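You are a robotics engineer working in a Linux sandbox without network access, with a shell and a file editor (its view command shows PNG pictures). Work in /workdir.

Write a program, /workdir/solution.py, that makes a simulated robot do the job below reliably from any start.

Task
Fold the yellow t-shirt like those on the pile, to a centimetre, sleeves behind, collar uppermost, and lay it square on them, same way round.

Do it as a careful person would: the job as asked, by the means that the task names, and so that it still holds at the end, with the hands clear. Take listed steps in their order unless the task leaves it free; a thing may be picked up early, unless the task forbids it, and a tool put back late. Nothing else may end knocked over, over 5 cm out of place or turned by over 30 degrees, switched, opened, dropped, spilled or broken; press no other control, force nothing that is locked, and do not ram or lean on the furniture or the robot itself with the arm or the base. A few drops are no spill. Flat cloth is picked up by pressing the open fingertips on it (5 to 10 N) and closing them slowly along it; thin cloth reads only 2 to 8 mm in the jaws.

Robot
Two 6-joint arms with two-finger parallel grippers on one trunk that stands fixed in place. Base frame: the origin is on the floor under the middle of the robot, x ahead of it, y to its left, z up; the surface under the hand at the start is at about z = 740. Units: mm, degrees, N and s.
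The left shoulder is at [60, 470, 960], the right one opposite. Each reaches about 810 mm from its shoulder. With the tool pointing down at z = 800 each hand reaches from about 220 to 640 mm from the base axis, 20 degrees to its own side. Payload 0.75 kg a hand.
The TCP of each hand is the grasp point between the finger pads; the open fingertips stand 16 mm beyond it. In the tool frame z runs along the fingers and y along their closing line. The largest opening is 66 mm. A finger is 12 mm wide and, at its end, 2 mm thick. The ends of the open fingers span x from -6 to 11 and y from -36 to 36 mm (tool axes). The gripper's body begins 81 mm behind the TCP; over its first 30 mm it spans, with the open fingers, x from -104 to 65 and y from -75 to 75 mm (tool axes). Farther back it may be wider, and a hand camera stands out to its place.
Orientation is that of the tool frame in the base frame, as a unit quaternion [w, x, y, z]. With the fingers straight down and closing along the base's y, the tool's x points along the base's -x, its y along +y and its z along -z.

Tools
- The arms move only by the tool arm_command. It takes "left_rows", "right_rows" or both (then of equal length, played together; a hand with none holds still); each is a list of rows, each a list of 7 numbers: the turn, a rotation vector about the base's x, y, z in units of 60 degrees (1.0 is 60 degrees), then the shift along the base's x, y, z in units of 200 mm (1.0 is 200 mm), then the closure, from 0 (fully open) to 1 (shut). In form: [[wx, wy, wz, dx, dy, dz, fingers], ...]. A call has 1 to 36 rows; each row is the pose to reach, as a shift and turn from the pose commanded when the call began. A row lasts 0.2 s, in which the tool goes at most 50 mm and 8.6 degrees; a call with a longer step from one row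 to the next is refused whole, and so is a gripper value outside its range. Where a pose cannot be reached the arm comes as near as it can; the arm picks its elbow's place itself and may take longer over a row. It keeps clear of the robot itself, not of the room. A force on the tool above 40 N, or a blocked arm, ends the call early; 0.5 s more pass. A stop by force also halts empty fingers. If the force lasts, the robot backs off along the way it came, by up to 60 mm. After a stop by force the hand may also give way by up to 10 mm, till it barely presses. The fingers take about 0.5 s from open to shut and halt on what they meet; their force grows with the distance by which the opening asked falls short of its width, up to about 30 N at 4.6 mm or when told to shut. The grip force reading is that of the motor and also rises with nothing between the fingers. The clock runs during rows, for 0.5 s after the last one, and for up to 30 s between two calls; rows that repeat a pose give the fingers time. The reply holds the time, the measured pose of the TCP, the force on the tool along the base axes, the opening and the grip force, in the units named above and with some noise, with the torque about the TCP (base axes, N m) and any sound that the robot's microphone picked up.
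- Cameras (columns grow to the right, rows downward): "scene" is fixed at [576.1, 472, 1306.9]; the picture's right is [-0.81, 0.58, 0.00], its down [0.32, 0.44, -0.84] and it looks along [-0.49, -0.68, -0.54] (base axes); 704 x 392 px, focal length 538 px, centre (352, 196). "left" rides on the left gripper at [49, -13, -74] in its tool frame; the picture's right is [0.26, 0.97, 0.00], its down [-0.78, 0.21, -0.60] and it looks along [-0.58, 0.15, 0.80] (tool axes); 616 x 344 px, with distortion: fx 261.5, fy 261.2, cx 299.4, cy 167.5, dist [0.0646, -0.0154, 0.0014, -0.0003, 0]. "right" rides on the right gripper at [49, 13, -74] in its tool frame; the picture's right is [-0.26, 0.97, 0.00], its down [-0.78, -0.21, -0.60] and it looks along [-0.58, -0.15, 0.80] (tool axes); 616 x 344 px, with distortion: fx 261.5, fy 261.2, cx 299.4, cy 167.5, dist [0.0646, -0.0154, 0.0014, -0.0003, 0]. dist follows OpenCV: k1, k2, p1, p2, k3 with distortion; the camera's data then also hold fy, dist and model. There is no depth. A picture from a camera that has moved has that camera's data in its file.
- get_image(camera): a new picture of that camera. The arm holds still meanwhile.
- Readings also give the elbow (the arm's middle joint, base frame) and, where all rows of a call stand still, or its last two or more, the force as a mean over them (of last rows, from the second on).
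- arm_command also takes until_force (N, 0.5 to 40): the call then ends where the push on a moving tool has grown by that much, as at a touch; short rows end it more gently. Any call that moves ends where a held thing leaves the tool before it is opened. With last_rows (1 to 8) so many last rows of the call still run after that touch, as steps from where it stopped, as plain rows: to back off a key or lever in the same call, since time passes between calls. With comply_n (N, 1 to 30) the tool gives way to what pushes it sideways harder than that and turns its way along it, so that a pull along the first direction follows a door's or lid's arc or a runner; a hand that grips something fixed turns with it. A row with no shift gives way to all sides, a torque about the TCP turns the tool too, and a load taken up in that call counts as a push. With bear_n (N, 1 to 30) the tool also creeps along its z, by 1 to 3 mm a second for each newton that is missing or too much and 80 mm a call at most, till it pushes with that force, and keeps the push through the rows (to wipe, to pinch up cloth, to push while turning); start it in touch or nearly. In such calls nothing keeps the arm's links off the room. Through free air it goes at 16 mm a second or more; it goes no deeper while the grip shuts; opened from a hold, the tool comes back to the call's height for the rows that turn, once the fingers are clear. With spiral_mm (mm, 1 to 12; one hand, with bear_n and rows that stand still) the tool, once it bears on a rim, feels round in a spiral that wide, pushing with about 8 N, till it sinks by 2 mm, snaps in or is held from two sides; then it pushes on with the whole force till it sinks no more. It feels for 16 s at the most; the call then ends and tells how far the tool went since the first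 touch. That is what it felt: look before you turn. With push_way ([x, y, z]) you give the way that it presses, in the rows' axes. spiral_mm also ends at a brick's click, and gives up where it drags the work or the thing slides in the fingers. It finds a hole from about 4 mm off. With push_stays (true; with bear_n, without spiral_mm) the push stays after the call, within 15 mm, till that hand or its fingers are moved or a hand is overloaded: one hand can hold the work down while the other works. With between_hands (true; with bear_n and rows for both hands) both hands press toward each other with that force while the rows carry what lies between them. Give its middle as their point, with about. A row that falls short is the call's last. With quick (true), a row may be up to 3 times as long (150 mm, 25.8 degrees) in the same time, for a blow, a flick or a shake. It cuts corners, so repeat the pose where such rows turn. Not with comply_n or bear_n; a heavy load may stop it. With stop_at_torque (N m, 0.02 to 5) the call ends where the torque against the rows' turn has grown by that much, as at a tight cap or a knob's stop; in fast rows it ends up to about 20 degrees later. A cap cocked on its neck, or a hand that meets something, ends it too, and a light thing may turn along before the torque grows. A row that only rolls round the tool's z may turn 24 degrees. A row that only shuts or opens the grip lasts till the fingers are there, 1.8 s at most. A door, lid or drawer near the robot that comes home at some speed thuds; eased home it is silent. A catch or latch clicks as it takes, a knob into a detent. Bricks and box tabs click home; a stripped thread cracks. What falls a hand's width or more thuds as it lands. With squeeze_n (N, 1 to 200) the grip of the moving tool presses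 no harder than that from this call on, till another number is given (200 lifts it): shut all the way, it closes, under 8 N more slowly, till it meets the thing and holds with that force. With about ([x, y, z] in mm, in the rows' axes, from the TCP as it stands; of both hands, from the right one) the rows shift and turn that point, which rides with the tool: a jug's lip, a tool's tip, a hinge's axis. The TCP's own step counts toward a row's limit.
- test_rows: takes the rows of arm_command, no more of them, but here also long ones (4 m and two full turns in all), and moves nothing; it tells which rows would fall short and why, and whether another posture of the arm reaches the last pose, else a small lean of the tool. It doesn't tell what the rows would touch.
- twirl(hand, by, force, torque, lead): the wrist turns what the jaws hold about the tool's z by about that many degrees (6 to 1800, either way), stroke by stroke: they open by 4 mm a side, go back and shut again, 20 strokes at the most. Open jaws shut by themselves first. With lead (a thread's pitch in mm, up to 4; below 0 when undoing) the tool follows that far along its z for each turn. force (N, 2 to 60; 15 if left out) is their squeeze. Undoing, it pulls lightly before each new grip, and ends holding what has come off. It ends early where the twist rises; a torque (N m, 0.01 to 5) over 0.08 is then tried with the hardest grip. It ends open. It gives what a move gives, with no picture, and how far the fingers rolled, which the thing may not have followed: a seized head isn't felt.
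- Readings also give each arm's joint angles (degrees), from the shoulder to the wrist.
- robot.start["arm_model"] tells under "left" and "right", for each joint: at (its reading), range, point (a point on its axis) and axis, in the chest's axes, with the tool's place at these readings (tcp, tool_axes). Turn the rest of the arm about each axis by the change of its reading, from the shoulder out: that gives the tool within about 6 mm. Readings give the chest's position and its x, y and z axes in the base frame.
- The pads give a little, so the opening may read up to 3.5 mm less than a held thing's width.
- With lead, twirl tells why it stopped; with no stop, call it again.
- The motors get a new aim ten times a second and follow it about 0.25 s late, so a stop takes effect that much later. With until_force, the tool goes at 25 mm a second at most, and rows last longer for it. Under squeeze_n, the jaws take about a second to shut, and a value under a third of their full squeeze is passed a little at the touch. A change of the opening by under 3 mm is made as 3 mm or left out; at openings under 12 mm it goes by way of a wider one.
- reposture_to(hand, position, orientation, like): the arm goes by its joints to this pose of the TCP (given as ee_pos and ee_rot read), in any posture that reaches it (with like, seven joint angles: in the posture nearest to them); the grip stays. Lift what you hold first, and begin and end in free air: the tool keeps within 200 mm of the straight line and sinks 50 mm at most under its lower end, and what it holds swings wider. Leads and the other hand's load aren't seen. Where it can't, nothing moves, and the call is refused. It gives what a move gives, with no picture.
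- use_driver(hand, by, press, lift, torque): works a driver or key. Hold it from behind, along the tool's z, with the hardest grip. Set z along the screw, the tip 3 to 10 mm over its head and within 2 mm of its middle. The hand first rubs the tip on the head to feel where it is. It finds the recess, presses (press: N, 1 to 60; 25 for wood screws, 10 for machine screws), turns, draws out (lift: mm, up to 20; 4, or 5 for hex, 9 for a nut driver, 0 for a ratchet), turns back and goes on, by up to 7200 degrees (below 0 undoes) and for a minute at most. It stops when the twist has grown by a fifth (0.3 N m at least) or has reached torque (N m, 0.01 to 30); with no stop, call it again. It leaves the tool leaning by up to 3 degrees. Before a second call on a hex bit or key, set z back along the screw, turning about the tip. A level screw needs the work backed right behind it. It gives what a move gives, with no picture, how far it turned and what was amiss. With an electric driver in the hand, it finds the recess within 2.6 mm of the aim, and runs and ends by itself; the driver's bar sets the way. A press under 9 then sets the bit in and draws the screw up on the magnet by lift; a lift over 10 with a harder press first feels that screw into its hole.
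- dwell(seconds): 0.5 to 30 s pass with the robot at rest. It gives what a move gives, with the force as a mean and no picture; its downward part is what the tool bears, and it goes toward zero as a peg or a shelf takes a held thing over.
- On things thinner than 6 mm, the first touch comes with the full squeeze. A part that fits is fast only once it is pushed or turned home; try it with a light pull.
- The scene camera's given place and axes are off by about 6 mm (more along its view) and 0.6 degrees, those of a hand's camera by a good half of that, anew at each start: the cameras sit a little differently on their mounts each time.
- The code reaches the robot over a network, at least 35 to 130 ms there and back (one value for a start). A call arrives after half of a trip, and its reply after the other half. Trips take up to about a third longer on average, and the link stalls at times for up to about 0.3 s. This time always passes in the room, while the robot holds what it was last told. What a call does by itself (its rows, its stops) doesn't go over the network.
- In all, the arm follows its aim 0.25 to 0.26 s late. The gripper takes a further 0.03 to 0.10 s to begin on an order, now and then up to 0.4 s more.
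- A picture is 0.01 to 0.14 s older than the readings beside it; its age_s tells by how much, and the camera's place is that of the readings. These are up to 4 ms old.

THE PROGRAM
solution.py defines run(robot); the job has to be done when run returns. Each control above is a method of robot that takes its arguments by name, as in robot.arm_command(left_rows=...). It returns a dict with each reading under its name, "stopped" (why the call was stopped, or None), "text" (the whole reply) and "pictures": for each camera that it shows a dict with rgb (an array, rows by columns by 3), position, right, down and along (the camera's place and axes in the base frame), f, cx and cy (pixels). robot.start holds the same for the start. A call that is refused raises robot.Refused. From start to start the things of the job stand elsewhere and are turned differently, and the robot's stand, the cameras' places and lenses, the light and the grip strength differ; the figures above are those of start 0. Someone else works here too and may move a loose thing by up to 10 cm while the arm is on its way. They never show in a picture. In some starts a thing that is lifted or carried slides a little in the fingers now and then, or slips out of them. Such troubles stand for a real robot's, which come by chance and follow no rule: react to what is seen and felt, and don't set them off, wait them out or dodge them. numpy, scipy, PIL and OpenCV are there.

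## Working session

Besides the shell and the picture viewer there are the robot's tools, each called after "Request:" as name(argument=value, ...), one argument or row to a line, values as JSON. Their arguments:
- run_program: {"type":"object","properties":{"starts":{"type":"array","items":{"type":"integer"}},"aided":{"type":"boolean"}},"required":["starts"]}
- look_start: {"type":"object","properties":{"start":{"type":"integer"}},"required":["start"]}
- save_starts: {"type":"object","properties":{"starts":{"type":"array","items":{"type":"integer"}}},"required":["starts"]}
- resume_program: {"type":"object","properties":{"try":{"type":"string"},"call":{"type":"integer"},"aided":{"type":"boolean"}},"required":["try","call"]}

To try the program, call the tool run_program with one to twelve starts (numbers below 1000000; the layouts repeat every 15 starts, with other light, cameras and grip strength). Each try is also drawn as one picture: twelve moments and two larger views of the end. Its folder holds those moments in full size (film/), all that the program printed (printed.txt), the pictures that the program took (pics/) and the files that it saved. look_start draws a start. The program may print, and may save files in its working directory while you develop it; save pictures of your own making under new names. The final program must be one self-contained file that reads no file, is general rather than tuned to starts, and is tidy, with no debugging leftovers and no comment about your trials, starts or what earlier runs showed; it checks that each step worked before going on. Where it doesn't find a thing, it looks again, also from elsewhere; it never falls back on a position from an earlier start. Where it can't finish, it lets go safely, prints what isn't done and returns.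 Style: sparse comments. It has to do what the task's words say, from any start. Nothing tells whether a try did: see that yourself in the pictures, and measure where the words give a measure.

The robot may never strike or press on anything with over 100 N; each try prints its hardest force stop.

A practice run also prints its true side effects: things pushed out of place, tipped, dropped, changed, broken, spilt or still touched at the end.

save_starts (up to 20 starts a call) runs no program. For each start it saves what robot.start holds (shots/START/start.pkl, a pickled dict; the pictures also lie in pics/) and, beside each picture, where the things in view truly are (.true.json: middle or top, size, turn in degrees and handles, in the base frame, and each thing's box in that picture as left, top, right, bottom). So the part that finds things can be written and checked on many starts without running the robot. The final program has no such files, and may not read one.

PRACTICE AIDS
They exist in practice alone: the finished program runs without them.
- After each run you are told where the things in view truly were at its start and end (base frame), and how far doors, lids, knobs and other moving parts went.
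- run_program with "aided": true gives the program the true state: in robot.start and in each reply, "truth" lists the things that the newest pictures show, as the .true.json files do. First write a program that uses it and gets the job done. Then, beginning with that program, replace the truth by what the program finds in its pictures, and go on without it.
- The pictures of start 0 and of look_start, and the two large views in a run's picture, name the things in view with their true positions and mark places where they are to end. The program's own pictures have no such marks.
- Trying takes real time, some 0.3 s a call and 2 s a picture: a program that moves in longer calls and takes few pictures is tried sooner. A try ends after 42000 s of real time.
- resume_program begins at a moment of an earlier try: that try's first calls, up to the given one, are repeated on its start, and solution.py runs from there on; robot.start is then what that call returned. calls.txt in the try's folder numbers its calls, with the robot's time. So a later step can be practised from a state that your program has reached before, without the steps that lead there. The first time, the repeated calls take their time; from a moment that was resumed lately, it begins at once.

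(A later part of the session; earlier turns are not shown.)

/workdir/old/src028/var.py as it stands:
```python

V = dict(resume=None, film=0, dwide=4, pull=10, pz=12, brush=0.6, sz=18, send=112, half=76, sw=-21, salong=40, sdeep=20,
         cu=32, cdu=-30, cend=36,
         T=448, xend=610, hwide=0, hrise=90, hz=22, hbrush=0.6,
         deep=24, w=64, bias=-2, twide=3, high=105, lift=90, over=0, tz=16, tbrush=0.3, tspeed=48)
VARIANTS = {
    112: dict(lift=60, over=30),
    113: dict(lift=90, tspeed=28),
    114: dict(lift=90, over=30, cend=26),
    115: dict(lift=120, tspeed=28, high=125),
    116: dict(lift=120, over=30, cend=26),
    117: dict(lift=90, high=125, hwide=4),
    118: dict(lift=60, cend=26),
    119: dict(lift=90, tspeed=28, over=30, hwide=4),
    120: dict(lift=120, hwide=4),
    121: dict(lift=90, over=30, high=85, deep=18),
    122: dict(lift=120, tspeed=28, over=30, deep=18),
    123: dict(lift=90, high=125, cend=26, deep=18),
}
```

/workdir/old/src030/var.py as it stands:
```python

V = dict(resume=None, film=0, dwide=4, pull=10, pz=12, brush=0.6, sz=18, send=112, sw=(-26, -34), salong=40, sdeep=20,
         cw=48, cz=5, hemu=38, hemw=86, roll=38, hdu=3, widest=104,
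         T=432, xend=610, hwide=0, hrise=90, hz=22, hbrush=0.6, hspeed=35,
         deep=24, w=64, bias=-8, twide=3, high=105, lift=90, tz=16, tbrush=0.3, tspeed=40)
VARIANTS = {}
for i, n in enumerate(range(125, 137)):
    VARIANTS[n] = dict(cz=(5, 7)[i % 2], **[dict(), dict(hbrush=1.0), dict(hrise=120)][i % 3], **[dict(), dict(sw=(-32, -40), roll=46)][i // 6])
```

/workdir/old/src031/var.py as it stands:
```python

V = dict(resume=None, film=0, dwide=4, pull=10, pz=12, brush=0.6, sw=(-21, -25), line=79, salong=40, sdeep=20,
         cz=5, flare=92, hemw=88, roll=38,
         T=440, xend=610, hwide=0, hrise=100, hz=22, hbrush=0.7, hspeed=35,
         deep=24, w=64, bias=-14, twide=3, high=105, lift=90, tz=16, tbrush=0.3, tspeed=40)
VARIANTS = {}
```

View /workdir/tmp/b.png

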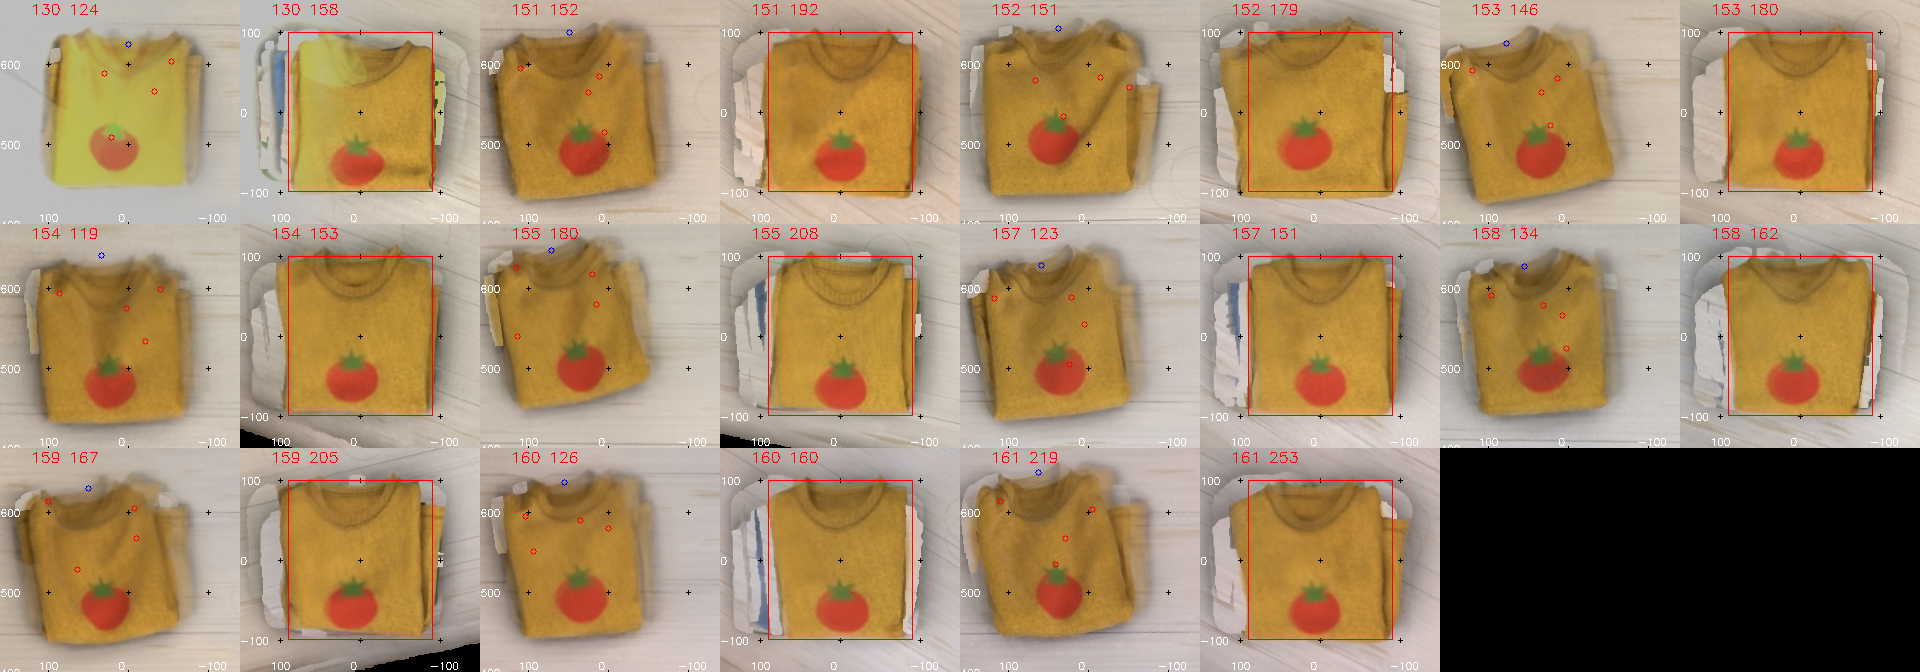

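```bash
cd /workdir; ls; wc -l src/*.py; cat mk.sh; cat src/var.py
```

```text
dev
mk.sh
old
pics
runs
shots
solution.py
src
start0
tmp
  244 src/core.py
   81 src/dbg.py
  481 src/job.py
  111 src/prim.py
  101 src/push.py
  147 src/see.py
  181 src/shape.py
    8 src/var.py
 1354 total
cd /workdir/src
if [ "$1" = final ]; then cat core.py see.py shape.py prim.py push.py job.py | grep -v '#D$' > ../solution.py
else cat core.py see.py shape.py prim.py push.py job.py dbg.py var.py > ../solution.py; fi

V = dict(resume=None, film=0, dwide=4, pull=10, pz=12, brush=0.6, sw=(-18, -22), line=80, salong=40, sdeep=20, send=112,
         cz=5, flare=97, hemw=88, roll=38,
         T=444, xend=610, hwide=0, hrise=100, hz=22, hbrush=0.7, hspeed=35,
         deep=24, w=64, bias=-12, twide=3, more=0, tz=16, tbrush=0.3, tspeed=30)
VARIANTS = {}
for i, n in enumerate([130, *range(151, 162)]):
    VARIANTS[n] = dict(send=(112, 123)[i % 2], brush=(0.6, 0.2)[i // 2 % 2], more=(0, 14)[i // 6])
```

```bash
cd /workdir; sed -n 1,420p src/job.py
```

```text
COLLAR_X = 250.0
PILE_TOP = 61.0


class Job:
    def __init__(self, robot):
        self.rig = Rig(robot)
        self.arms = self.rig.arms
        self.home = self.pile = self.shirt = None
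        self.stacked, self.outline = False, FOLDED
        self.deeper = 0.0

    def retry(self, step, tries=3):
        """Does a step; if it goes wrong, lets go, looks again and repeats it with a deeper pinch."""
        for count in range(tries):
            self.deeper = 4.0 * count
            try:
                return step()
            except Trouble as why:
                print(f"{step.__name__}: {why}")
                self.release()
                if count == tries - 1:
                    raise Trouble(f"{step.__name__} failed") from why
                self.look_at_shirt()

    def release(self):
        """Sets down what the hands hold and lifts them clear."""
        rig, paths = self.rig, {}
        for h in HANDS:
            xy, height = rig.tip(h)[:2], rig.tip(h)[2] - TABLE
            floor = 25 + PILE_TOP * (self.pile is not None and np.abs(self.pile.local(xy)).max() < 150)
            low = min(height, floor) if rig.holds(h) else height
            paths[h] = [(at(xy, low),), (None, None, 0.5), (None,), (at(xy, max(low, 160)),)]
        try:
            rig.follow(paths)
        except Trouble:
            rig.follow({h: [(rig.tip(h) + 60 * UP, None, 0.5)] for h in HANDS})

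    # Looking

    def overview(self):
        """Views of the whole table, from new places until they show both the shirt and the pile."""
        views = []
        for x, y, lean in ((275, 330, -20), (400, 200, -20), (400, 480, -10)):
            views += look(self.rig, {h: (at((x, SIDE[h] * y), 340), tool(0, lean), 0) for h in HANDS})
            views.append(self.rig.view("scene"))
            try:
                return views, find_shirt(views, 10).middle, find_pile(views).middle
            except Trouble as why:
                print(why)
        raise Trouble("the shirt or the pile can't be found")

    def get_bearings(self):
        rig, left, right = self.rig, self.arms["left"], self.arms["right"]
        views, heap, pile = self.overview()
        heap, pile = at(heap, 20), at(pile, 60)
        for swing in (0, 30):
            views += look(rig, {"left": (at((480, 330), 280), tool(swing - 100, -15), 0),
                                "right": peer(right, pile, 90 - swing, 25, 300)})
            views += look(rig, {"left": peer(left, heap, -10 - swing, 5, 250),
                                "right": peer(right, pile, swing, 0, 260)})
            views += look(rig, {h: peer(self.arms[h], heap, SIDE[h] * (swing - 90), 35, 280) for h in HANDS})
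            errors, rig.dazzled = calibrate(views, rig.errors)
            if not rig.dazzled:
                break
        for h in rig.dazzled:
            errors[View.ERRORS[h]] = 0
        rig.adopt(errors)
        views = rig.realign([v.correct(errors) for v in views], 10)
        self.shirt, top = find_shirt(views[-4:], 10), find_pile([v for v in views if v.camera not in rig.dazzled])
        self.home = self.pile = self.fit_pile(top, -cv2.minAreaRect(np.float32(top.rim[:, ::-1]))[2], 0)[0]
        note("home", self.home.origin, self.home.angle)  #D
        tint, bare = carve(views, 0, "tinted"), (self.shirt.field < -30) & (top.field < -36)
        self.free, seen_free = (-depth_map(ndimage.binary_opening(blocked & bare, iterations=7))
                                for blocked in (~(tint < 0.3), tint > 0.3))
        lane = np.stack(np.meshgrid(np.arange(380, 680, 20), np.arange(-150, 151, 20)), -1)
        y = max(range(25, -40, -5), key=lambda y: min(MAP.sample(seen_free, lane + [0, y]).min(), 40))
        self.frame = self.place = Frame((COLLAR_X, y), 0)
        note("place", y)  #D

    def look_at_shirt(self, middle=190.0, end=100.0, height=4.0):
        try:
            self.shirt = survey(self.rig, self.frame, middle, end, height)
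            if self.shirt.in_view > 0.85:
                SPY.show()  #D
                return
            centre = self.shirt.middle
        except Trouble:
            centre = self.overview()[1]
        note("look again", centre)  #D
        self.shirt = survey(self.rig, Frame(centre, 0), 0, -60, height)

    def fit_pile(self, top, angle, trust=3.0):
        """The pile's frame, headed toward the collars, and how far its outline is from the expected one."""
        fits = [top.fit(self.outline, Frame(top.middle, angle + quarter)) for quarter in range(0, 360, 90)]
        return fits[0] if self.stacked or fits[0][1] < trust else min(fits, key=lambda fit: fit[1])

    def look_at_pile(self, guess):
        """Finds the pile near guess by its top shirt."""
        arm, views = self.arms["right"], []
        for swing, distance in ((0, 320), (60, 380), (-50, 400)):
            yaw = bearing(guess.origin - arm.shoulder[:2]) + swing
            views += look(self.rig, {"right": peer(arm, at(guess.origin, 60), yaw, 12, distance)})
            try:
                top = find_shirt(views, PILE_TOP + 5) if self.stacked else find_pile(views)
            except Trouble:
                continue
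            guess, gap = self.fit_pile(top, guess.angle)
            note("pile seen", guess.origin.round(), round(guess.angle), round(gap, 1), round(top.in_view, 2)); SPY.pile()  #D
            if top.in_view > (0.55 if swing < 0 else 0.75) and gap < (8 if self.stacked else 4):
                self.pile = guess
                return
        raise Trouble("the pile can't be made out")

    def follow_pile(self):
        """Looks at the pile again. If someone has moved it, that move stays."""
        before = self.pile
        self.look_at_pile(before)
        if np.linalg.norm(self.pile.origin - before.origin) > 30:
            self.home = Frame(self.home.origin + self.pile.origin - before.origin,
                              self.home.angle + self.pile.angle - before.angle)

    def body(self):
        """The frame at the middle of the hem, if the shirt's body lies open and face down."""
        shirt, E = self.shirt, Frame(self.shirt.middle, self.frame.angle)
        E, gap = shirt.fit(BODY, Frame(E((np.median(shirt.edge(E, [-60, 0, 60], (1, 0))), 0)), E.angle))
        note("hem", E.origin.round(), round(E.angle, 1), round(gap, 1), shirt.print_area())  #D
        if gap > 8 or shirt.edge(E, 0, (-1, 0)) < 190 or shirt.print_area() > 1000:
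            raise Trouble("the shirt's body doesn't lie open and face down")
        return E

    # The pile

    def shift_pile(self, faults, nearer=0.25):
        """Slides the pile until none of faults(place, angle) is above zero, and tells the worst that is left."""
        def miss(place, angle):
            beyond = sum(np.maximum(fault + 10, 0) ** 2 for fault in faults(place, angle))
            return np.sqrt(beyond) + 0.04 * self.astray(place, angle) + nearer * np.maximum(np.real(place) - 430, 0)

        def worst():
            return max(faults(complex(*self.pile.origin), self.pile.angle))

        free = self.free if self.stacked else np.minimum(self.free, -self.shirt.field)
        if worst() > 0:
            self.follow_pile()
        for _ in range(7):
            plan = plan_push(self.arms, self.pile, miss, lambda xy: MAP.sample(free, xy)) if worst() > 0 else None
            if plan is None:
                break
            note("push", *[np.round(p, 1) if not isinstance(p, str) else p for p in plan])  #D
            try:
                push(self.rig, *plan[:4])
            except Trouble as why:
                print(f"push: {why}")
                self.release()
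            self.look_at_pile(Frame(pairs(plan[4]), plan[5]))
        note("SHIFTED", round(worst()))  #D
        return worst()

    def astray(self, place, angle):
        return np.hypot(abs(place - complex(*self.home.origin)), 1.4 * (angle - self.home.angle))

    def intrusion(self, place, angle):
        """How far the pile reaches into the room that the spread shirt needs."""
        reach = HALF[1] * abs(np.cos(np.radians(angle))) + HALF[0] * abs(np.sin(np.radians(angle)))
        return np.imag(place) + reach + 240 - self.place.origin[1]

    def clear_room(self):
        self.shift_pile(lambda place, angle: [self.intrusion(place, angle)])

    def fetch_pile(self):
        """Slides the pile to where both hands can lay the folded shirt on it."""
        G = self.packet()[0]
        shoulder = complex(*self.arms["left"].shoulder[:2])
        keep_off = [(complex(*G(p)), gap) for p, gap in (((-90, -64), 48), ((-20, -90), 15), ((80, -90), 15))]

        def faults(place, angle):
            def distance(p):
                local = (p - place) / spin(angle)
                return np.hypot(np.maximum(abs(local.real) - HALF[0], 0), np.maximum(abs(local.imag) - HALF[1], 0))
            far, near, other = (place + spin(angle) * p for p in (120 + 66j, -90 + 66j, -90 - 66j))
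            return [*(gap - distance(p) for p, gap in keep_off), abs(far - shoulder) - 755, abs(near - shoulder) - 735,
                    220 - np.minimum(np.real(near), np.real(other)), 2 * (abs(angle - 10) - 28)]
        if self.shift_pile(faults) > 40:
            raise Trouble("the pile can't be brought into reach of both hands")

    def return_pile(self):
        if self.home and self.shift_pile(lambda place, angle: [self.astray(place, angle) - 22], 0) > 18:
            raise Trouble("the pile isn't back in its place")

    # Laying the shirt flat

    def spread(self):
        """Lifts the shirt by both cuffs and lays it out toward the robot."""
        rig, centre = self.rig, at(self.shirt.middle, 20)
        views = look(rig, {h: peer(self.arms[h], centre, -90 * SIDE[h], 28, 340) for h in HANDS})
        self.shirt = find_shirt(views + look(rig, {"left": peer(self.arms["left"], centre, -10, 5, 330)}), 10)
        grips = {h: Grip(self.arms[h], *cuff, 10, 0, centred=True) for h, cuff in cuffs(self.shirt).items()}
        note("cuffs", [(g.spot.round(), round(g.angle), g.gap) for g in grips.values()])  #D
        pinch(rig, grips, 4)
        y = self.place.origin[1] + max(self.intrusion(complex(*self.pile.origin), self.pile.angle), 0)
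        middle = np.mean([g.spot for g in grips.values()], axis=0)
        half = max(120, np.linalg.norm(grips["left"].spot - middle))
        shake = [(520, 185, 350 + dz) for dz in (-45, 0, -45, 0, -45, 0)] * (self.deeper > 0)
        way = [(520, 180, 350), *shake, (610, 188, 322), (610, 188, 322), (580, 188, 268), (350, 190, 60), (295, 190, 20)]
        rig.follow({h: [(at(middle + [0, s * half], 150), tool(-90 * s, 25)),
                        *((at((x, y + s * w), z),) for x, w, z in way), (None, None, 0.6),
                        (at((295, y + s * 205), 24), None, 0.4), (at((295, y + s * 215), 110),)]
                    for h, s in SIDE.items()})
        self.frame = self.place
        self.look_at_shirt()
        self.body()

    def draw(self, beyond=0.0):
        """Draws the shirt by the corners of its hem to its place for folding."""
        E, grips, ends = self.body(), {}, {}
        for h, s in SIDE.items():
            w = self.shirt.edge(E, -24, (0, s)) - 20 - self.deeper
            grips[h] = Grip(self.arms[h], E((-24, s * w)), E.angle - 100 * s, 38 + self.deeper, 10)
        half = np.linalg.norm(grips["left"].spot - grips["right"].spot) / 2
        for h, s in SIDE.items():
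            end = self.place((LENGTH + beyond - 24, s * (half + V["dwide"])))
            ends[h] = end, 80 * s, upright(self.arms[h], at(end, 10), -100 * s, 10)
        pinch(self.rig, grips)
        self.rig.follow({h: [(at(end, 20), R)] for h, (end, _, R) in ends.items()}, 25)
        let_go(self.rig, ends, 12, 0.3)
        self.look_at_shirt(230, 150)
        self.body()

    def draw_out(self):
        self.draw(V["pull"] + 10)

    def turn_sleeves(self):
        """Turns the sleeves, which have come down flopped onto the back, over toward the robot."""
        E, grips, ends = self.body(), {}, {}
        crease = -self.shirt.edge(E, [-60, 0, 60], (-1, 0)).mean()
        if crease < -340:
            return
        for h, s in SIDE.items():
            span = self.shirt.edge(E, crease + np.arange(25, 90, 10), (0, s)).max()
            w = min(160 + self.deeper, span - 14)
            u = self.shirt.edge(E, s * w, (1, 0))
            if u > crease + 110 and span > w + 20:
                w += 10
                u = self.shirt.edge(E, s * w, (1, 0))
            u = min(u, crease + 110) - 21 - self.deeper / 2
            grips[h] = Grip(self.arms[h], E((u, s * w)), E.angle + 180 + 15 * s, 36, 10)
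            ends[h] = E((2 * crease - u - 25 - V["pull"], s * (w + 6))), E.angle + 180, grips[h].R
        pinch(self.rig, grips)
        self.rig.follow({h: arc(g.spot, g.R, ends[h][0], g.R, 45, 22) for h, g in grips.items()}, 35)
        let_go(self.rig, ends, 12, 0.3)
        self.look_at_shirt()

    def comb(self, E, hand, height):
        """Strokes a shoulder over toward the robot while the other hand holds the hem down."""
        rig, s, other = self.rig, SIDE[hand], HANDS[hand == "left"]
        arm, holder, back = self.arms[hand], self.arms[other], -E.axes[0]
        hold = min((E((-30, s * w)) for w in range(50, -70, -5)),
                   key=lambda xy: max(np.linalg.norm(xy - holder.shoulder[:2]), 712))
        start, end = E((-218, s * 48)), E((max(-400, 252 - E((0, s * 48))[0]), s * 48))
        aloof, R0, R = (upright(arm, at(xy, 5), E.angle + 90 - 30 * s, lean, 8)
                        for xy, lean in ((start, 16), (start, 6), (end, -4)))
        Q = holder.reachable(at(hold, 0), tool(E.angle + 75 * s, 28), 14)
        travel(rig, {other: (at(hold, 110), Q, 1), hand: (at(start + [0, 180 * s], 200), aloof, 0)})
        rig.follow({other: [(at(hold, z),) for z in (40, 10, -3, -3)]})
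        rig.follow({hand: [(at(start + along * back, z),) for along, z in ((-12, 100), (-12, 30), (20, 30))]}, 30)
        rig.take_up_error([hand])
        rig.trim[hand][2] = np.clip(TABLE + 30 - rig.tip(hand)[2], -30, 30)
        rig.follow({hand: [(at(start - 10 * back, 30),), (at(start, height), R0), (at(end, height), R),
                           (at(end + 8 * back, 50),), (at(end, 130),)]}, 22)
        rig.forget_error()
        rig.follow({other: [(at(hold, 40),), (at(hold - [0, 60 * s], 150),)],
                    hand: [(None,), (at(end + [20, 140 * s], 200),)]})

    def smooth_shoulders(self):
        lines = np.arange(30, 131, 10)
        for height, allowed in ((V["cz"], 6), (V["cz"] - 2, 13), (V["cz"] - 4, 22)):
            E = self.body()
            short = {h: np.mean(LENGTH - np.interp(lines, *SHOULDER) - self.shirt.edge(E, s * lines, (-1, 0)))
                     for h, s in SIDE.items()}
            note("short", height, np.round([*short.values()]))  #D
            if max(short.values()) < allowed:
                break
            for h in HANDS:
                if short[h] >= allowed:
                    self.comb(E, h, height)
            self.look_at_shirt()
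        self.check_flat()

    def check_flat(self):
        E = self.body()
        F, gap = self.shirt.fit(FLAT, Frame(E((-LENGTH, 0)), E.angle))
        note("flat", F.origin.round(), round(F.angle, 1), round(gap, 1))  #D
        if gap > 11:
            raise Trouble("the shirt doesn't lie flat")
        self.frame = F

    def lay_flat(self):
        self.retry(self.spread)
        self.clear_room()
        self.retry(self.draw_out)
        self.retry(self.turn_sleeves)
        self.retry(self.smooth_shoulders, 2)
        if np.abs(self.place.local(self.frame.origin)).max() > 24 or abs(self.frame.angle) > 5:
            self.retry(self.draw)
            self.check_flat()

    # Folding

    def half_widths(self, rows):
        return {h: self.shirt.edge(self.frame, rows, (0, s)) for h, s in SIDE.items()}

    def fold_in(self, hand, start, end, height):
        """Pinches a side at start and lays it over to end; both are along and out from the middle line, and a slant."""
        rig, F, s = self.rig, self.frame, SIDE[hand]
        grip = Grip(self.arms[hand], F((start[0], s * start[1])), F.angle - s * (90 + start[2]), 38 + self.deeper)
        goal = F((end[0], s * end[1]))
        R = upright(self.arms[hand], at(goal, 20), F.angle - s * (90 - end[2]))
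        pinch(rig, {hand: grip})
        rig.follow({hand: arc(grip.spot, grip.R, goal, R, max(0.38 * (start[1] - end[1]) - 20, 33), height + 4)}, 35)
        let_go(rig, {hand: (goal, F.angle - 90 * s, R)}, height, V["brush"])
        self.look_at_shirt(height=6)
        note("widths", *self.half_widths([45, 100, 160, 220, 290, 345]).values())  #D

    def cuff(self, hand):
        """The pinch in the middle of a cuff: along and out from the middle line, and its slant."""
        rim = self.frame.local(self.shirt.rim) * [1, SIDE[hand]]
        rim = rim[(rim[:, 0] > 40) & (rim[:, 0] < 240)]
        corner = rim[rim[:, 1].argmax()]
        ring = rim[abs(np.linalg.norm(rim - corner, axis=1) - 52) < 3] - corner
        along = unit(ring[np.argmax(ring @ [1, 0.3])])
        spot = corner + V["salong"] * along + (V["sdeep"] + self.deeper) * np.array([along[1], -along[0]])
        return *spot, np.clip(-bearing(along) - 15, 5, 50)

    def fold_sleeves(self):
        rows = np.arange(70, 200, 4)
        for h, other, w, height in zip(HANDS, HANDS[::-1], V["sw"], (18, 22)):
            widths = self.half_widths(rows)
            if widths[h].max() > 125:
                if widths[other].max() < 125:
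                    w += np.clip(V["line"] - widths[other].mean(), -8, 10)
                note("sleeve", np.round(self.cuff(h)), round(w))  #D
                self.fold_in(h, self.cuff(h), (V["send"], w + self.deeper, 20), height)
                if self.half_widths(rows)[h].max() > 125:
                    raise Trouble("a sleeve still sticks out")

    def fold_hem(self):
        """Folds the lower sides in where they flare out wider than the upper ones."""
        rows = np.arange(300, 356, 5)
        for _ in range(3):
            self.centre_frame(220)
            flares = {h: widths.max() for h, widths in self.half_widths(rows).items()}
            note("flares", *flares.values())  #D
            h = max(HANDS, key=flares.get)
            if flares[h] < V["flare"]:
                break
            u = min(self.shirt.edge(self.frame, SIDE[h] * (flares[h] - 25), (1, 0)), LENGTH - 15) - 38
            w = self.half_widths(u)[h] - 19 - self.deeper
            goal = max(w - max(2 * (flares[h] - V["hemw"]), V["roll"]), 24)
            note("tuck", h, round(u), round(w), round(goal))  #D
            self.fold_in(h, (u, w, 0), (u + 3 + 0.5 * max(flares[h] - 110, 0), goal, 0), 14)
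        self.centre_frame(320)
        if max(widths.max() for widths in self.half_widths(np.arange(50, 341, 10)).values()) > 108:
            raise Trouble("the sides aren't folded in")

    def centre_frame(self, row):
        """Sets the frame from the middle of the collar to the middle of the folded shirt at that row."""
        F, widths = self.frame, self.half_widths([row - 20, row, row + 15])
        collar = -np.mean([self.shirt.edge(F, s * np.arange(20, 56, 3), (-1, 0)).max() for s in (1, -1)])
        neck = self.shirt.fit(COLLAR, Frame(F((collar, 0)), F.angle))[0].origin
        self.frame = Frame(neck, bearing(F((row, np.mean(widths["left"] - widths["right"]) / 2)) - neck))
        note("centre", F.local(self.frame.origin).round(), round(self.frame.angle - F.angle, 1))  #D

    def fold_half(self):
        """Draws the shirt taut by its shoulders and lays them over onto the hem."""
        rig, F, shirt, grips, ends, paths = self.rig, self.frame, self.shirt, {}, {}, {}
        deep = 22 + self.deeper
        spans = {h: edge - deep for h, edge in self.half_widths(60).items()}
        w = np.mean([*spans.values()]) + V["hwide"]
        rows = {h: 24 - shirt.edge(F, s * spans[h], (-1, 0)) for h, s in SIDE.items()}
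        pull = np.clip(F((V["T"] - min(rows.values()), 0))[0] - V["xend"], 10, F((min(rows.values()), 0))[0] - 238)
        note("half", rows, spans, pull)  #D
        for h, s in SIDE.items():
            arm, u = self.arms[h], rows[h]
            grips[h] = Grip(arm, F((u, s * spans[h])), F.angle - 45 * s, deep + 22, 14, 3)
            back, end = F((u - pull, s * spans[h])), F((V["T"] - u - pull, s * w))
            ends[h] = end, F.angle + 45 * s, upright(arm, at(end, V["hz"]), F.angle + 45 * s, 20)
            paths[h] = [(at(back, 28),), *arc(back, grips[h].R, end, ends[h][2], V["hrise"], V["hz"] + 10)]
        pinch(rig, grips)
        if V["film"]: paths = film(rig, paths, F)  #D
        rig.follow(paths, V["hspeed"])
        let_go(rig, ends, V["hz"], V["hbrush"])
        self.look_at_packet()
        _, length, width = self.packet()
        if abs(length - 2 * HALF[0]) > 40 or abs(width - 2 * HALF[1]) > 40:
            raise Trouble(f"the folded shirt measures {length:.0f} by {width:.0f} mm")

    def look_at_packet(self):
        self.look_at_shirt(280, 260, 12)

    def packet(self, angle=None):
        """The folded shirt's middle and heading, its length and its width."""
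        shirt = self.shirt
        G = shirt.fit(FOLDED, Frame(shirt.middle, self.frame.angle if angle is None else angle))[0]
        left, right = (shirt.edge(G, [-55, -30, 0, 30, 55], (0, s)) for s in (1, -1))
        near, far = (shirt.edge(G, [-48, -24, 0, 24, 48], (s, 0)) for s in (-1, 1))
        near, far = (np.mean([edge[:2].max(), edge[3:].max()]) for edge in (near, far))
        note("packet", G.origin.round(), round(G.angle), round(self.frame.angle), "L %.0f W %.0f" % (near + far, left.mean() + right.mean()), *(shirt.edge(G, [-48, 0, 48], (s, 0)) for s in (-1, 1)), left, right)  #D
        left, right = left.mean(), right.mean()
        return Frame(G(((far - near) / 2, (left - right) / 2)), G.angle), near + far, left + right

    def stack(self):
        """Draws the folded shirt by the corners of its fold onto the pile."""
        rig, (G, length, _) = self.rig, self.packet()
        pile, deep, grips, ends, paths = self.pile, V["deep"] + self.deeper, {}, {}, {}
        far = min(range(120, 69, -10), key=lambda ahead: max(
            np.linalg.norm(pile((ahead, 66)) - self.arms["left"].shoulder[:2]), 762))
        high = max(105, 150 + G.local(pile((far, 0)))[0] - length / 2)
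```

```bash
cd /workdir; sed -n 420,490p src/job.py; cat src/core.py
```

```text
        high = max(105, 150 + G.local(pile((far, 0)))[0] - length / 2)
        note("high", round(high), far, G.local(pile((120, 0))).round())  #D
        for h, s in SIDE.items():
            w, lean = s * V["w"], 30 if h == "left" else 10
            u = deep - self.shirt.edge(G, w, (-1, 0))
            grips[h] = Grip(self.arms[h], G((u, w)), G.angle, deep + 18, lean, 3)
            R, wide, last = tool(pile.angle - 90 * s, lean), w + s * V["twide"], u + V["bias"]
            ends[h] = pile((last, wide)), pile.angle + 180, R
            more = V["more"] + 16 * (h == "left")
            way = ((far + 10, 130, high - PILE_TOP), (far, 0, high - PILE_TOP + 15), (0.8 * far, 0, 90 + more),
                   (0.4 * far, 0, 107 + more), (0, 0, 98 + 0.6 * more), (last + 25, 0, 66), (last + 4, 0, 24))
            paths[h] = [(at(G((u + 10, w)), 70),), (at(G((u + 35, w)), 105),),
                        *((at(pile((ahead, wide + aside)), PILE_TOP + up), R) for ahead, aside, up in way)]
        pinch(rig, grips)
        if V["film"] > 1: paths = film(rig, paths, pile)  #D
        rig.follow(paths, V["tspeed"])
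        let_go(rig, ends, PILE_TOP + V["tz"], V["tbrush"])
        self.stacked = True

    def check_stack(self):
        rig, pile, arms = self.rig, self.pile, self.arms
        views = []
        for end in (-1, 1):
            views += look(rig, {h: peer(arms[h], at(pile((end * s * 85, 0)), 70), pile.angle - 90 * s, 24, 320)
                                for h, s in SIDE.items()})
        self.shirt = find_shirt(views, PILE_TOP + 5)
        G, length, width = self.packet(pile.angle)
        self.outline, off = pile.local(self.shirt.rim[::4]), np.linalg.norm(G.origin - pile.origin)
        note("STACK", pile.local(G.origin).round(), round(length), round(width), pile.origin.round(), round(pile.angle, 1), self.shirt.print_area()); SPY.show(); SPY.pile(); SPY.stack(self.shirt.rim)  #D
        print(f"The shirt on the pile measures {length:.0f} by {width:.0f} mm; it is {off:.0f} mm off the pile's "
              f"middle and turned by {abs(G.angle - pile.angle):.0f} degrees.")
        if np.abs([length, width] - 2 * HALF).max() > 10.5:
            raise Trouble("it isn't within a centimetre of the others' size")
        if off > 15 or abs(G.angle - pile.angle) > 6:
            raise Trouble("it doesn't lie square on the pile")

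    def do(self):
        self.get_bearings()
        self.clear_room()
        self.retry(self.lay_flat, 2)
        self.retry(self.fold_sleeves)
        self.retry(self.fold_hem)
        self.retry(self.fold_half, 2)
        self.fetch_pile()
        self.follow_pile()
        self.look_at_packet()
        self.retry(self.stack)
        self.check_stack()


def run(robot):
    robot = spy_on(robot)  #D
    job = Job(robot)
    SPY.rig = job.rig  #D
    if V["resume"]: resume(job)  #D
    for step in (job.do, job.release, job.return_pile, lambda: travel(job.rig, {})):
        try:
            step()
        except (Trouble, robot.Refused) as why:
            print(f"Not done: {why}")
        except Exception: import traceback; print(traceback.format_exc()[-600:])  #D
    SPY.save()  #D
import functools
import itertools
import re

import cv2
import numpy as np
from scipy import ndimage, optimize
from scipy.spatial.transform import Rotation

HANDS = ("left", "right")
SIDE = {"left": 1, "right": -1}
TABLE = 740.0
UP = np.array([0.0, 0.0, 1.0])
TIP = 16.0
JAW = 66.0
SAG = 6.0


class Trouble(Exception):
    pass


def unit(v):
    v = np.asarray(v, float)
    return v / (np.linalg.norm(v, axis=-1, keepdims=True) + 1e-9)


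def heading(deg):
    return np.array([np.cos(np.radians(deg)), np.sin(np.radians(deg))])


def bearing(v):
    return np.degrees(np.arctan2(v[1], v[0]))


def wrap(deg):
    return (deg + 180) % 360 - 180


def at(xy, height):
    return np.array([xy[0], xy[1], TABLE + height])


def turn(rotvec_deg):
    return Rotation.from_rotvec(rotvec_deg, degrees=True).as_matrix()


def turn_between(a, b):
    return Rotation.from_matrix(b @ a.T).as_rotvec(degrees=True)


def tool(yaw, lean=0.0):
    """Fingers down, closing across the heading yaw, with their tips swung ahead by lean."""
    return turn([0, 0, yaw]) @ turn([0, -lean, 0]) @ np.diag([-1.0, 1.0, -1.0])


class Arm:
    """Reach and calibration of one arm. Poses are those of the point between the fingertips."""

    def __init__(self, hand, start):
        model = start["arm_model"][hand]
        points = np.array(model["point"]) + start["chest position"]
        self.side, self.shoulder = SIDE[hand], points[1]
        self.upper = np.linalg.norm(points[3] - points[1])
        self.fore = np.linalg.norm(points[5] - points[3])
        self.length = np.linalg.norm(np.array(model["tcp"]) - model["point"][5]) + TIP
        self.offsets = np.zeros(6)

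    def chain(self, tip, R):
        """Joint axes, points on them, and the room left to the arm's limits (about mm)."""
        wrist = tip - self.length * R[:, 2]
        d = wrist - self.shoulder
        span, out = np.linalg.norm(d), unit(d * [1, 1, 0])
        a, b = self.upper, self.fore
        bend = np.arccos(np.clip((a * a + span * span - b * b) / (2 * a * span), -1, 1))
        drop = np.arctan2(d @ out, d[2]) - bend
        elbow = self.shoulder + a * (np.sin(drop) * out + np.cos(drop) * UP)
        across, forearm = np.cross(UP, out), unit(wrist - elbow)
        hinge = unit(np.cross(forearm, R[:, 2]))
        pitch = np.degrees(np.arccos(np.clip(forearm @ R[:, 2], -1, 1)))
        roll = np.degrees(np.arccos(np.clip(hinge @ R[:, 1], -1, 1)))
        trunk = np.interp(tip[2] - TABLE, (45, 75, 120, 200), (240 + 90 * R[0, 2], 212, 205, 120))
        room = min(a + b - 6 - span, 3 * (80 - np.degrees(drop)), 3 * (123 - pitch), 3 * (pitch - 15),
                   3 * (165 - roll), d @ out - 90, tip[0] - trunk)
        axes = np.array([UP, across, across, forearm, hinge, R[:, 2]])
        return axes, np.array([self.shoulder, self.shoulder, elbow, wrist, wrist, wrist]), room

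    def room(self, tip, R):
        return self.chain(tip, R)[2]

    def error(self, tip, R):
        """Turn (degrees) and shift from the read pose to the true one."""
        axes, points, _ = self.chain(tip, R)
        return self.offsets @ axes, np.radians(self.offsets) @ np.cross(axes, tip - points)

    def reachable(self, tip, R, need=8.0):
        """R, leaned from or to the shoulder as far as it takes to reach tip."""
        axis = np.cross(unit((tip - self.shoulder) * [1, 1, 0]), UP)
        tried = []
        for deg in sorted(range(-30, 62, 2), key=abs):
            Q = turn(axis * deg) @ R
            tried.append((self.room(tip, Q), Q))
            if tried[-1][0] >= need:
                break
        return max(tried, key=lambda t: t[0])[1]


class Rig:
    """Moves both hands along paths given as true fingertip poses."""

    def __init__(self, robot):
        self.robot = robot
        self.reply = robot.start
        self.arms = {h: Arm(h, robot.start) for h in HANDS}
        self.told = {h: self.read(h) for h in HANDS}
        self.goal = {h: self.pose(h) for h in HANDS}
        self.trim = {h: np.zeros(3) for h in HANDS}
        self.closure = {h: float(np.clip(1 - self.opening(h) / JAW, 0, 1)) for h in HANDS}
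        self.errors, self.unsure = np.zeros(len(View.SPREAD)), set()
        self.dazzled, self.sightings = [], []

    def adopt(self, errors):
        self.errors = errors
        for h in HANDS:
            self.arms[h].offsets = errors[View.ERRORS[h]][:6]
            self.goal[h] = self.pose(h)

    def realign(self, views, height):
        """Sets the dazzled cameras by the shirt's outline, and gives the views back corrected."""
        others = [v for v in views if v.camera not in self.dazzled]
        if self.dazzled and others:
            shirt = find_shirt(others, height)
            self.sightings += [Sighting(v, shirt, height) for v in views if v.camera in self.dazzled]
            self.adopt(match_outlines(self.sightings, self.errors))
        return [v.correct(self.errors) for v in views]

    def read(self, hand):
        R = Rotation.from_quat(np.roll(self.reply[hand + "_ee_rot"], -1)).as_matrix()
        return np.array(self.reply[hand + "_ee_pos"]) + TIP * R[:, 2], R

    def pose(self, hand):
        tip, R = self.read(hand)
        spin, shift = self.arms[hand].error(tip, R)
        return tip + shift, turn(spin) @ R

    def tip(self, hand):
        return self.pose(hand)[0]

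    def opening(self, hand):
        return self.reply[hand + "_opening"]

    def holds(self, hand):
        return self.closure[hand] > 0.9 and self.opening(hand) > 0.8

    def force(self, hand):
        return np.array(self.reply[hand + "_contact_force"])

    def aim(self, hand, tip, R):
        R = self.arms[hand].reachable(tip, R)
        spin, shift = self.arms[hand].error(tip, R)
        return tip - shift + self.trim[hand], turn(-spin) @ R

    def follow(self, paths, speed=45.0):
        """paths: hand -> waypoints (tip, R, closure), passed together; None keeps a value."""
        aims, closure = [], dict(self.closure)
        for i in range(max(map(len, paths.values()))):
            legs = {}
            for h, path in paths.items():
                begin = (*self.goal[h], closure[h])
                given = (*path[min(i, len(path) - 1)], None, None)
                end = [old if new is None else new for old, new in zip(begin, given)]
                legs[h] = begin, end, turn_between(begin[1], end[1])
                self.goal[h], closure[h] = (np.array(end[0], float), end[1]), end[2]
            steps = max(max(np.linalg.norm(e[0] - b[0]) / speed, np.linalg.norm(w) / 8) for b, e, w in legs.values())
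            for u in np.linspace(0, 1, max(1, int(np.ceil(steps - 1e-6))) + 1)[1:]:
                aims.append({h: (*self.aim(h, b[0] + u * (e[0] - b[0]), turn(u * w) @ b[1]), b[2] + u * (e[2] - b[2]))
                             for h, (b, e, w) in legs.items()})
        while aims:
            rows, reached = self._rows(aims)
            done = self._send(rows)
            if self.reply["stopped"]:
                self.goal.update({h: self.pose(h) for h in paths})
                self.forget_error()
                raise Trouble(re.split(r"[;(]", self.reply["stopped"].split(": ", 1)[-1])[0].strip())
            aims = aims[max(1, reached[done - 1]):]

    def _rows(self, aims):
        """The next call's rows, in steps short enough, and how many aims each row has reached."""
        rows, reached = [{h: (*self.told[h], self.closure[h]) for h in aims[0]}], []
        for count, aim in enumerate(aims):
            last = rows[-1]
            spins = {h: turn_between(last[h][1], aim[h][1]) for h in aim}
            parts = int(np.ceil(max(max((np.linalg.norm(aim[h][0] - last[h][0]) + 2.5) / 49.5,
                                        np.linalg.norm(spins[h]) / 8.5) for h in aim)))
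            for u in np.linspace(0, 1, parts + 1)[1:]:
                rows.append({h: (tip + u * (aim[h][0] - tip), turn(u * spins[h]) @ R, c + u * (aim[h][2] - c))
                             for h, (tip, R, c) in last.items()})
                reached.append(count + (u == 1))
        return rows[1:37], reached

    def _send(self, rows):
        """Plays the rows and tells how many of them were done."""
        call = {}
        for h in rows[0]:
            tip0, R0 = self.told[h]
            call[h + "_rows"] = [[*map(float, turn_between(R0, R) / 60),
                                  *map(float, (tip - tip0 - TIP * (R - R0)[:, 2]) / 200),
                                  float(np.clip(closure, 0, 1))] for tip, R, closure in (row[h] for row in rows)]
        self.reply = self.robot.arm_command(**call)
        cut = re.search(r"(?:stopped in|out of reach).*?row (\d+)", self.reply["text"])
        done = int(np.clip(int(cut.group(1)), 1, len(rows))) if cut else len(rows)
        for h, (tip, R, closure) in rows[done - 1].items():
            if self.reply["stopped"] or f"{h} hand out of reach" in self.reply["text"]:
                tip, R = self.read(h)
                tip = tip + SAG * UP * (not self.reply["stopped"])
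                self.unsure.add(h)
            self.told[h], self.closure[h] = (tip, R), closure
        return done

    def resync(self):
        """After a stop or a row that fell short the commanded pose isn't known; this sets it anew. For free air only."""
        for h in sorted(self.unsure):
            tip, R = self.told[h]
            try:
                self.reply = self.robot.reposture_to(
                    hand=h, position=(tip - TIP * R[:, 2]).tolist(), like=list(self.reply[h + "_joint angles"]),
                    orientation=np.roll(Rotation.from_matrix(R).as_quat(), 1).tolist())
                self.unsure.remove(h)
                note("resync", h, (self.read(h)[0] - tip).round(), self.reply["text"][:80].replace("\n", " "))  #D
            except self.robot.Refused as why:
                print(f"resync: {why}")

    def take_up_error(self, hands, gain=0.8):
        """Lets the next aims make up for how far the hands rest beside their goals."""
        for h in hands:
            self.trim[h][:2] = np.clip(self.trim[h] + gain * (self.goal[h][0] - self.tip(h)), -25, 25)[:2]

    def forget_error(self):
        self.trim = {h: np.zeros(3) for h in HANDS}

    def view(self, camera):
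        picture = self.robot.get_image(camera=camera)["pictures"][camera]
        mount = (self.arms[camera], self.read(camera)) if camera in HANDS else ()
        return View(camera, picture, *mount).correct(self.errors)
```

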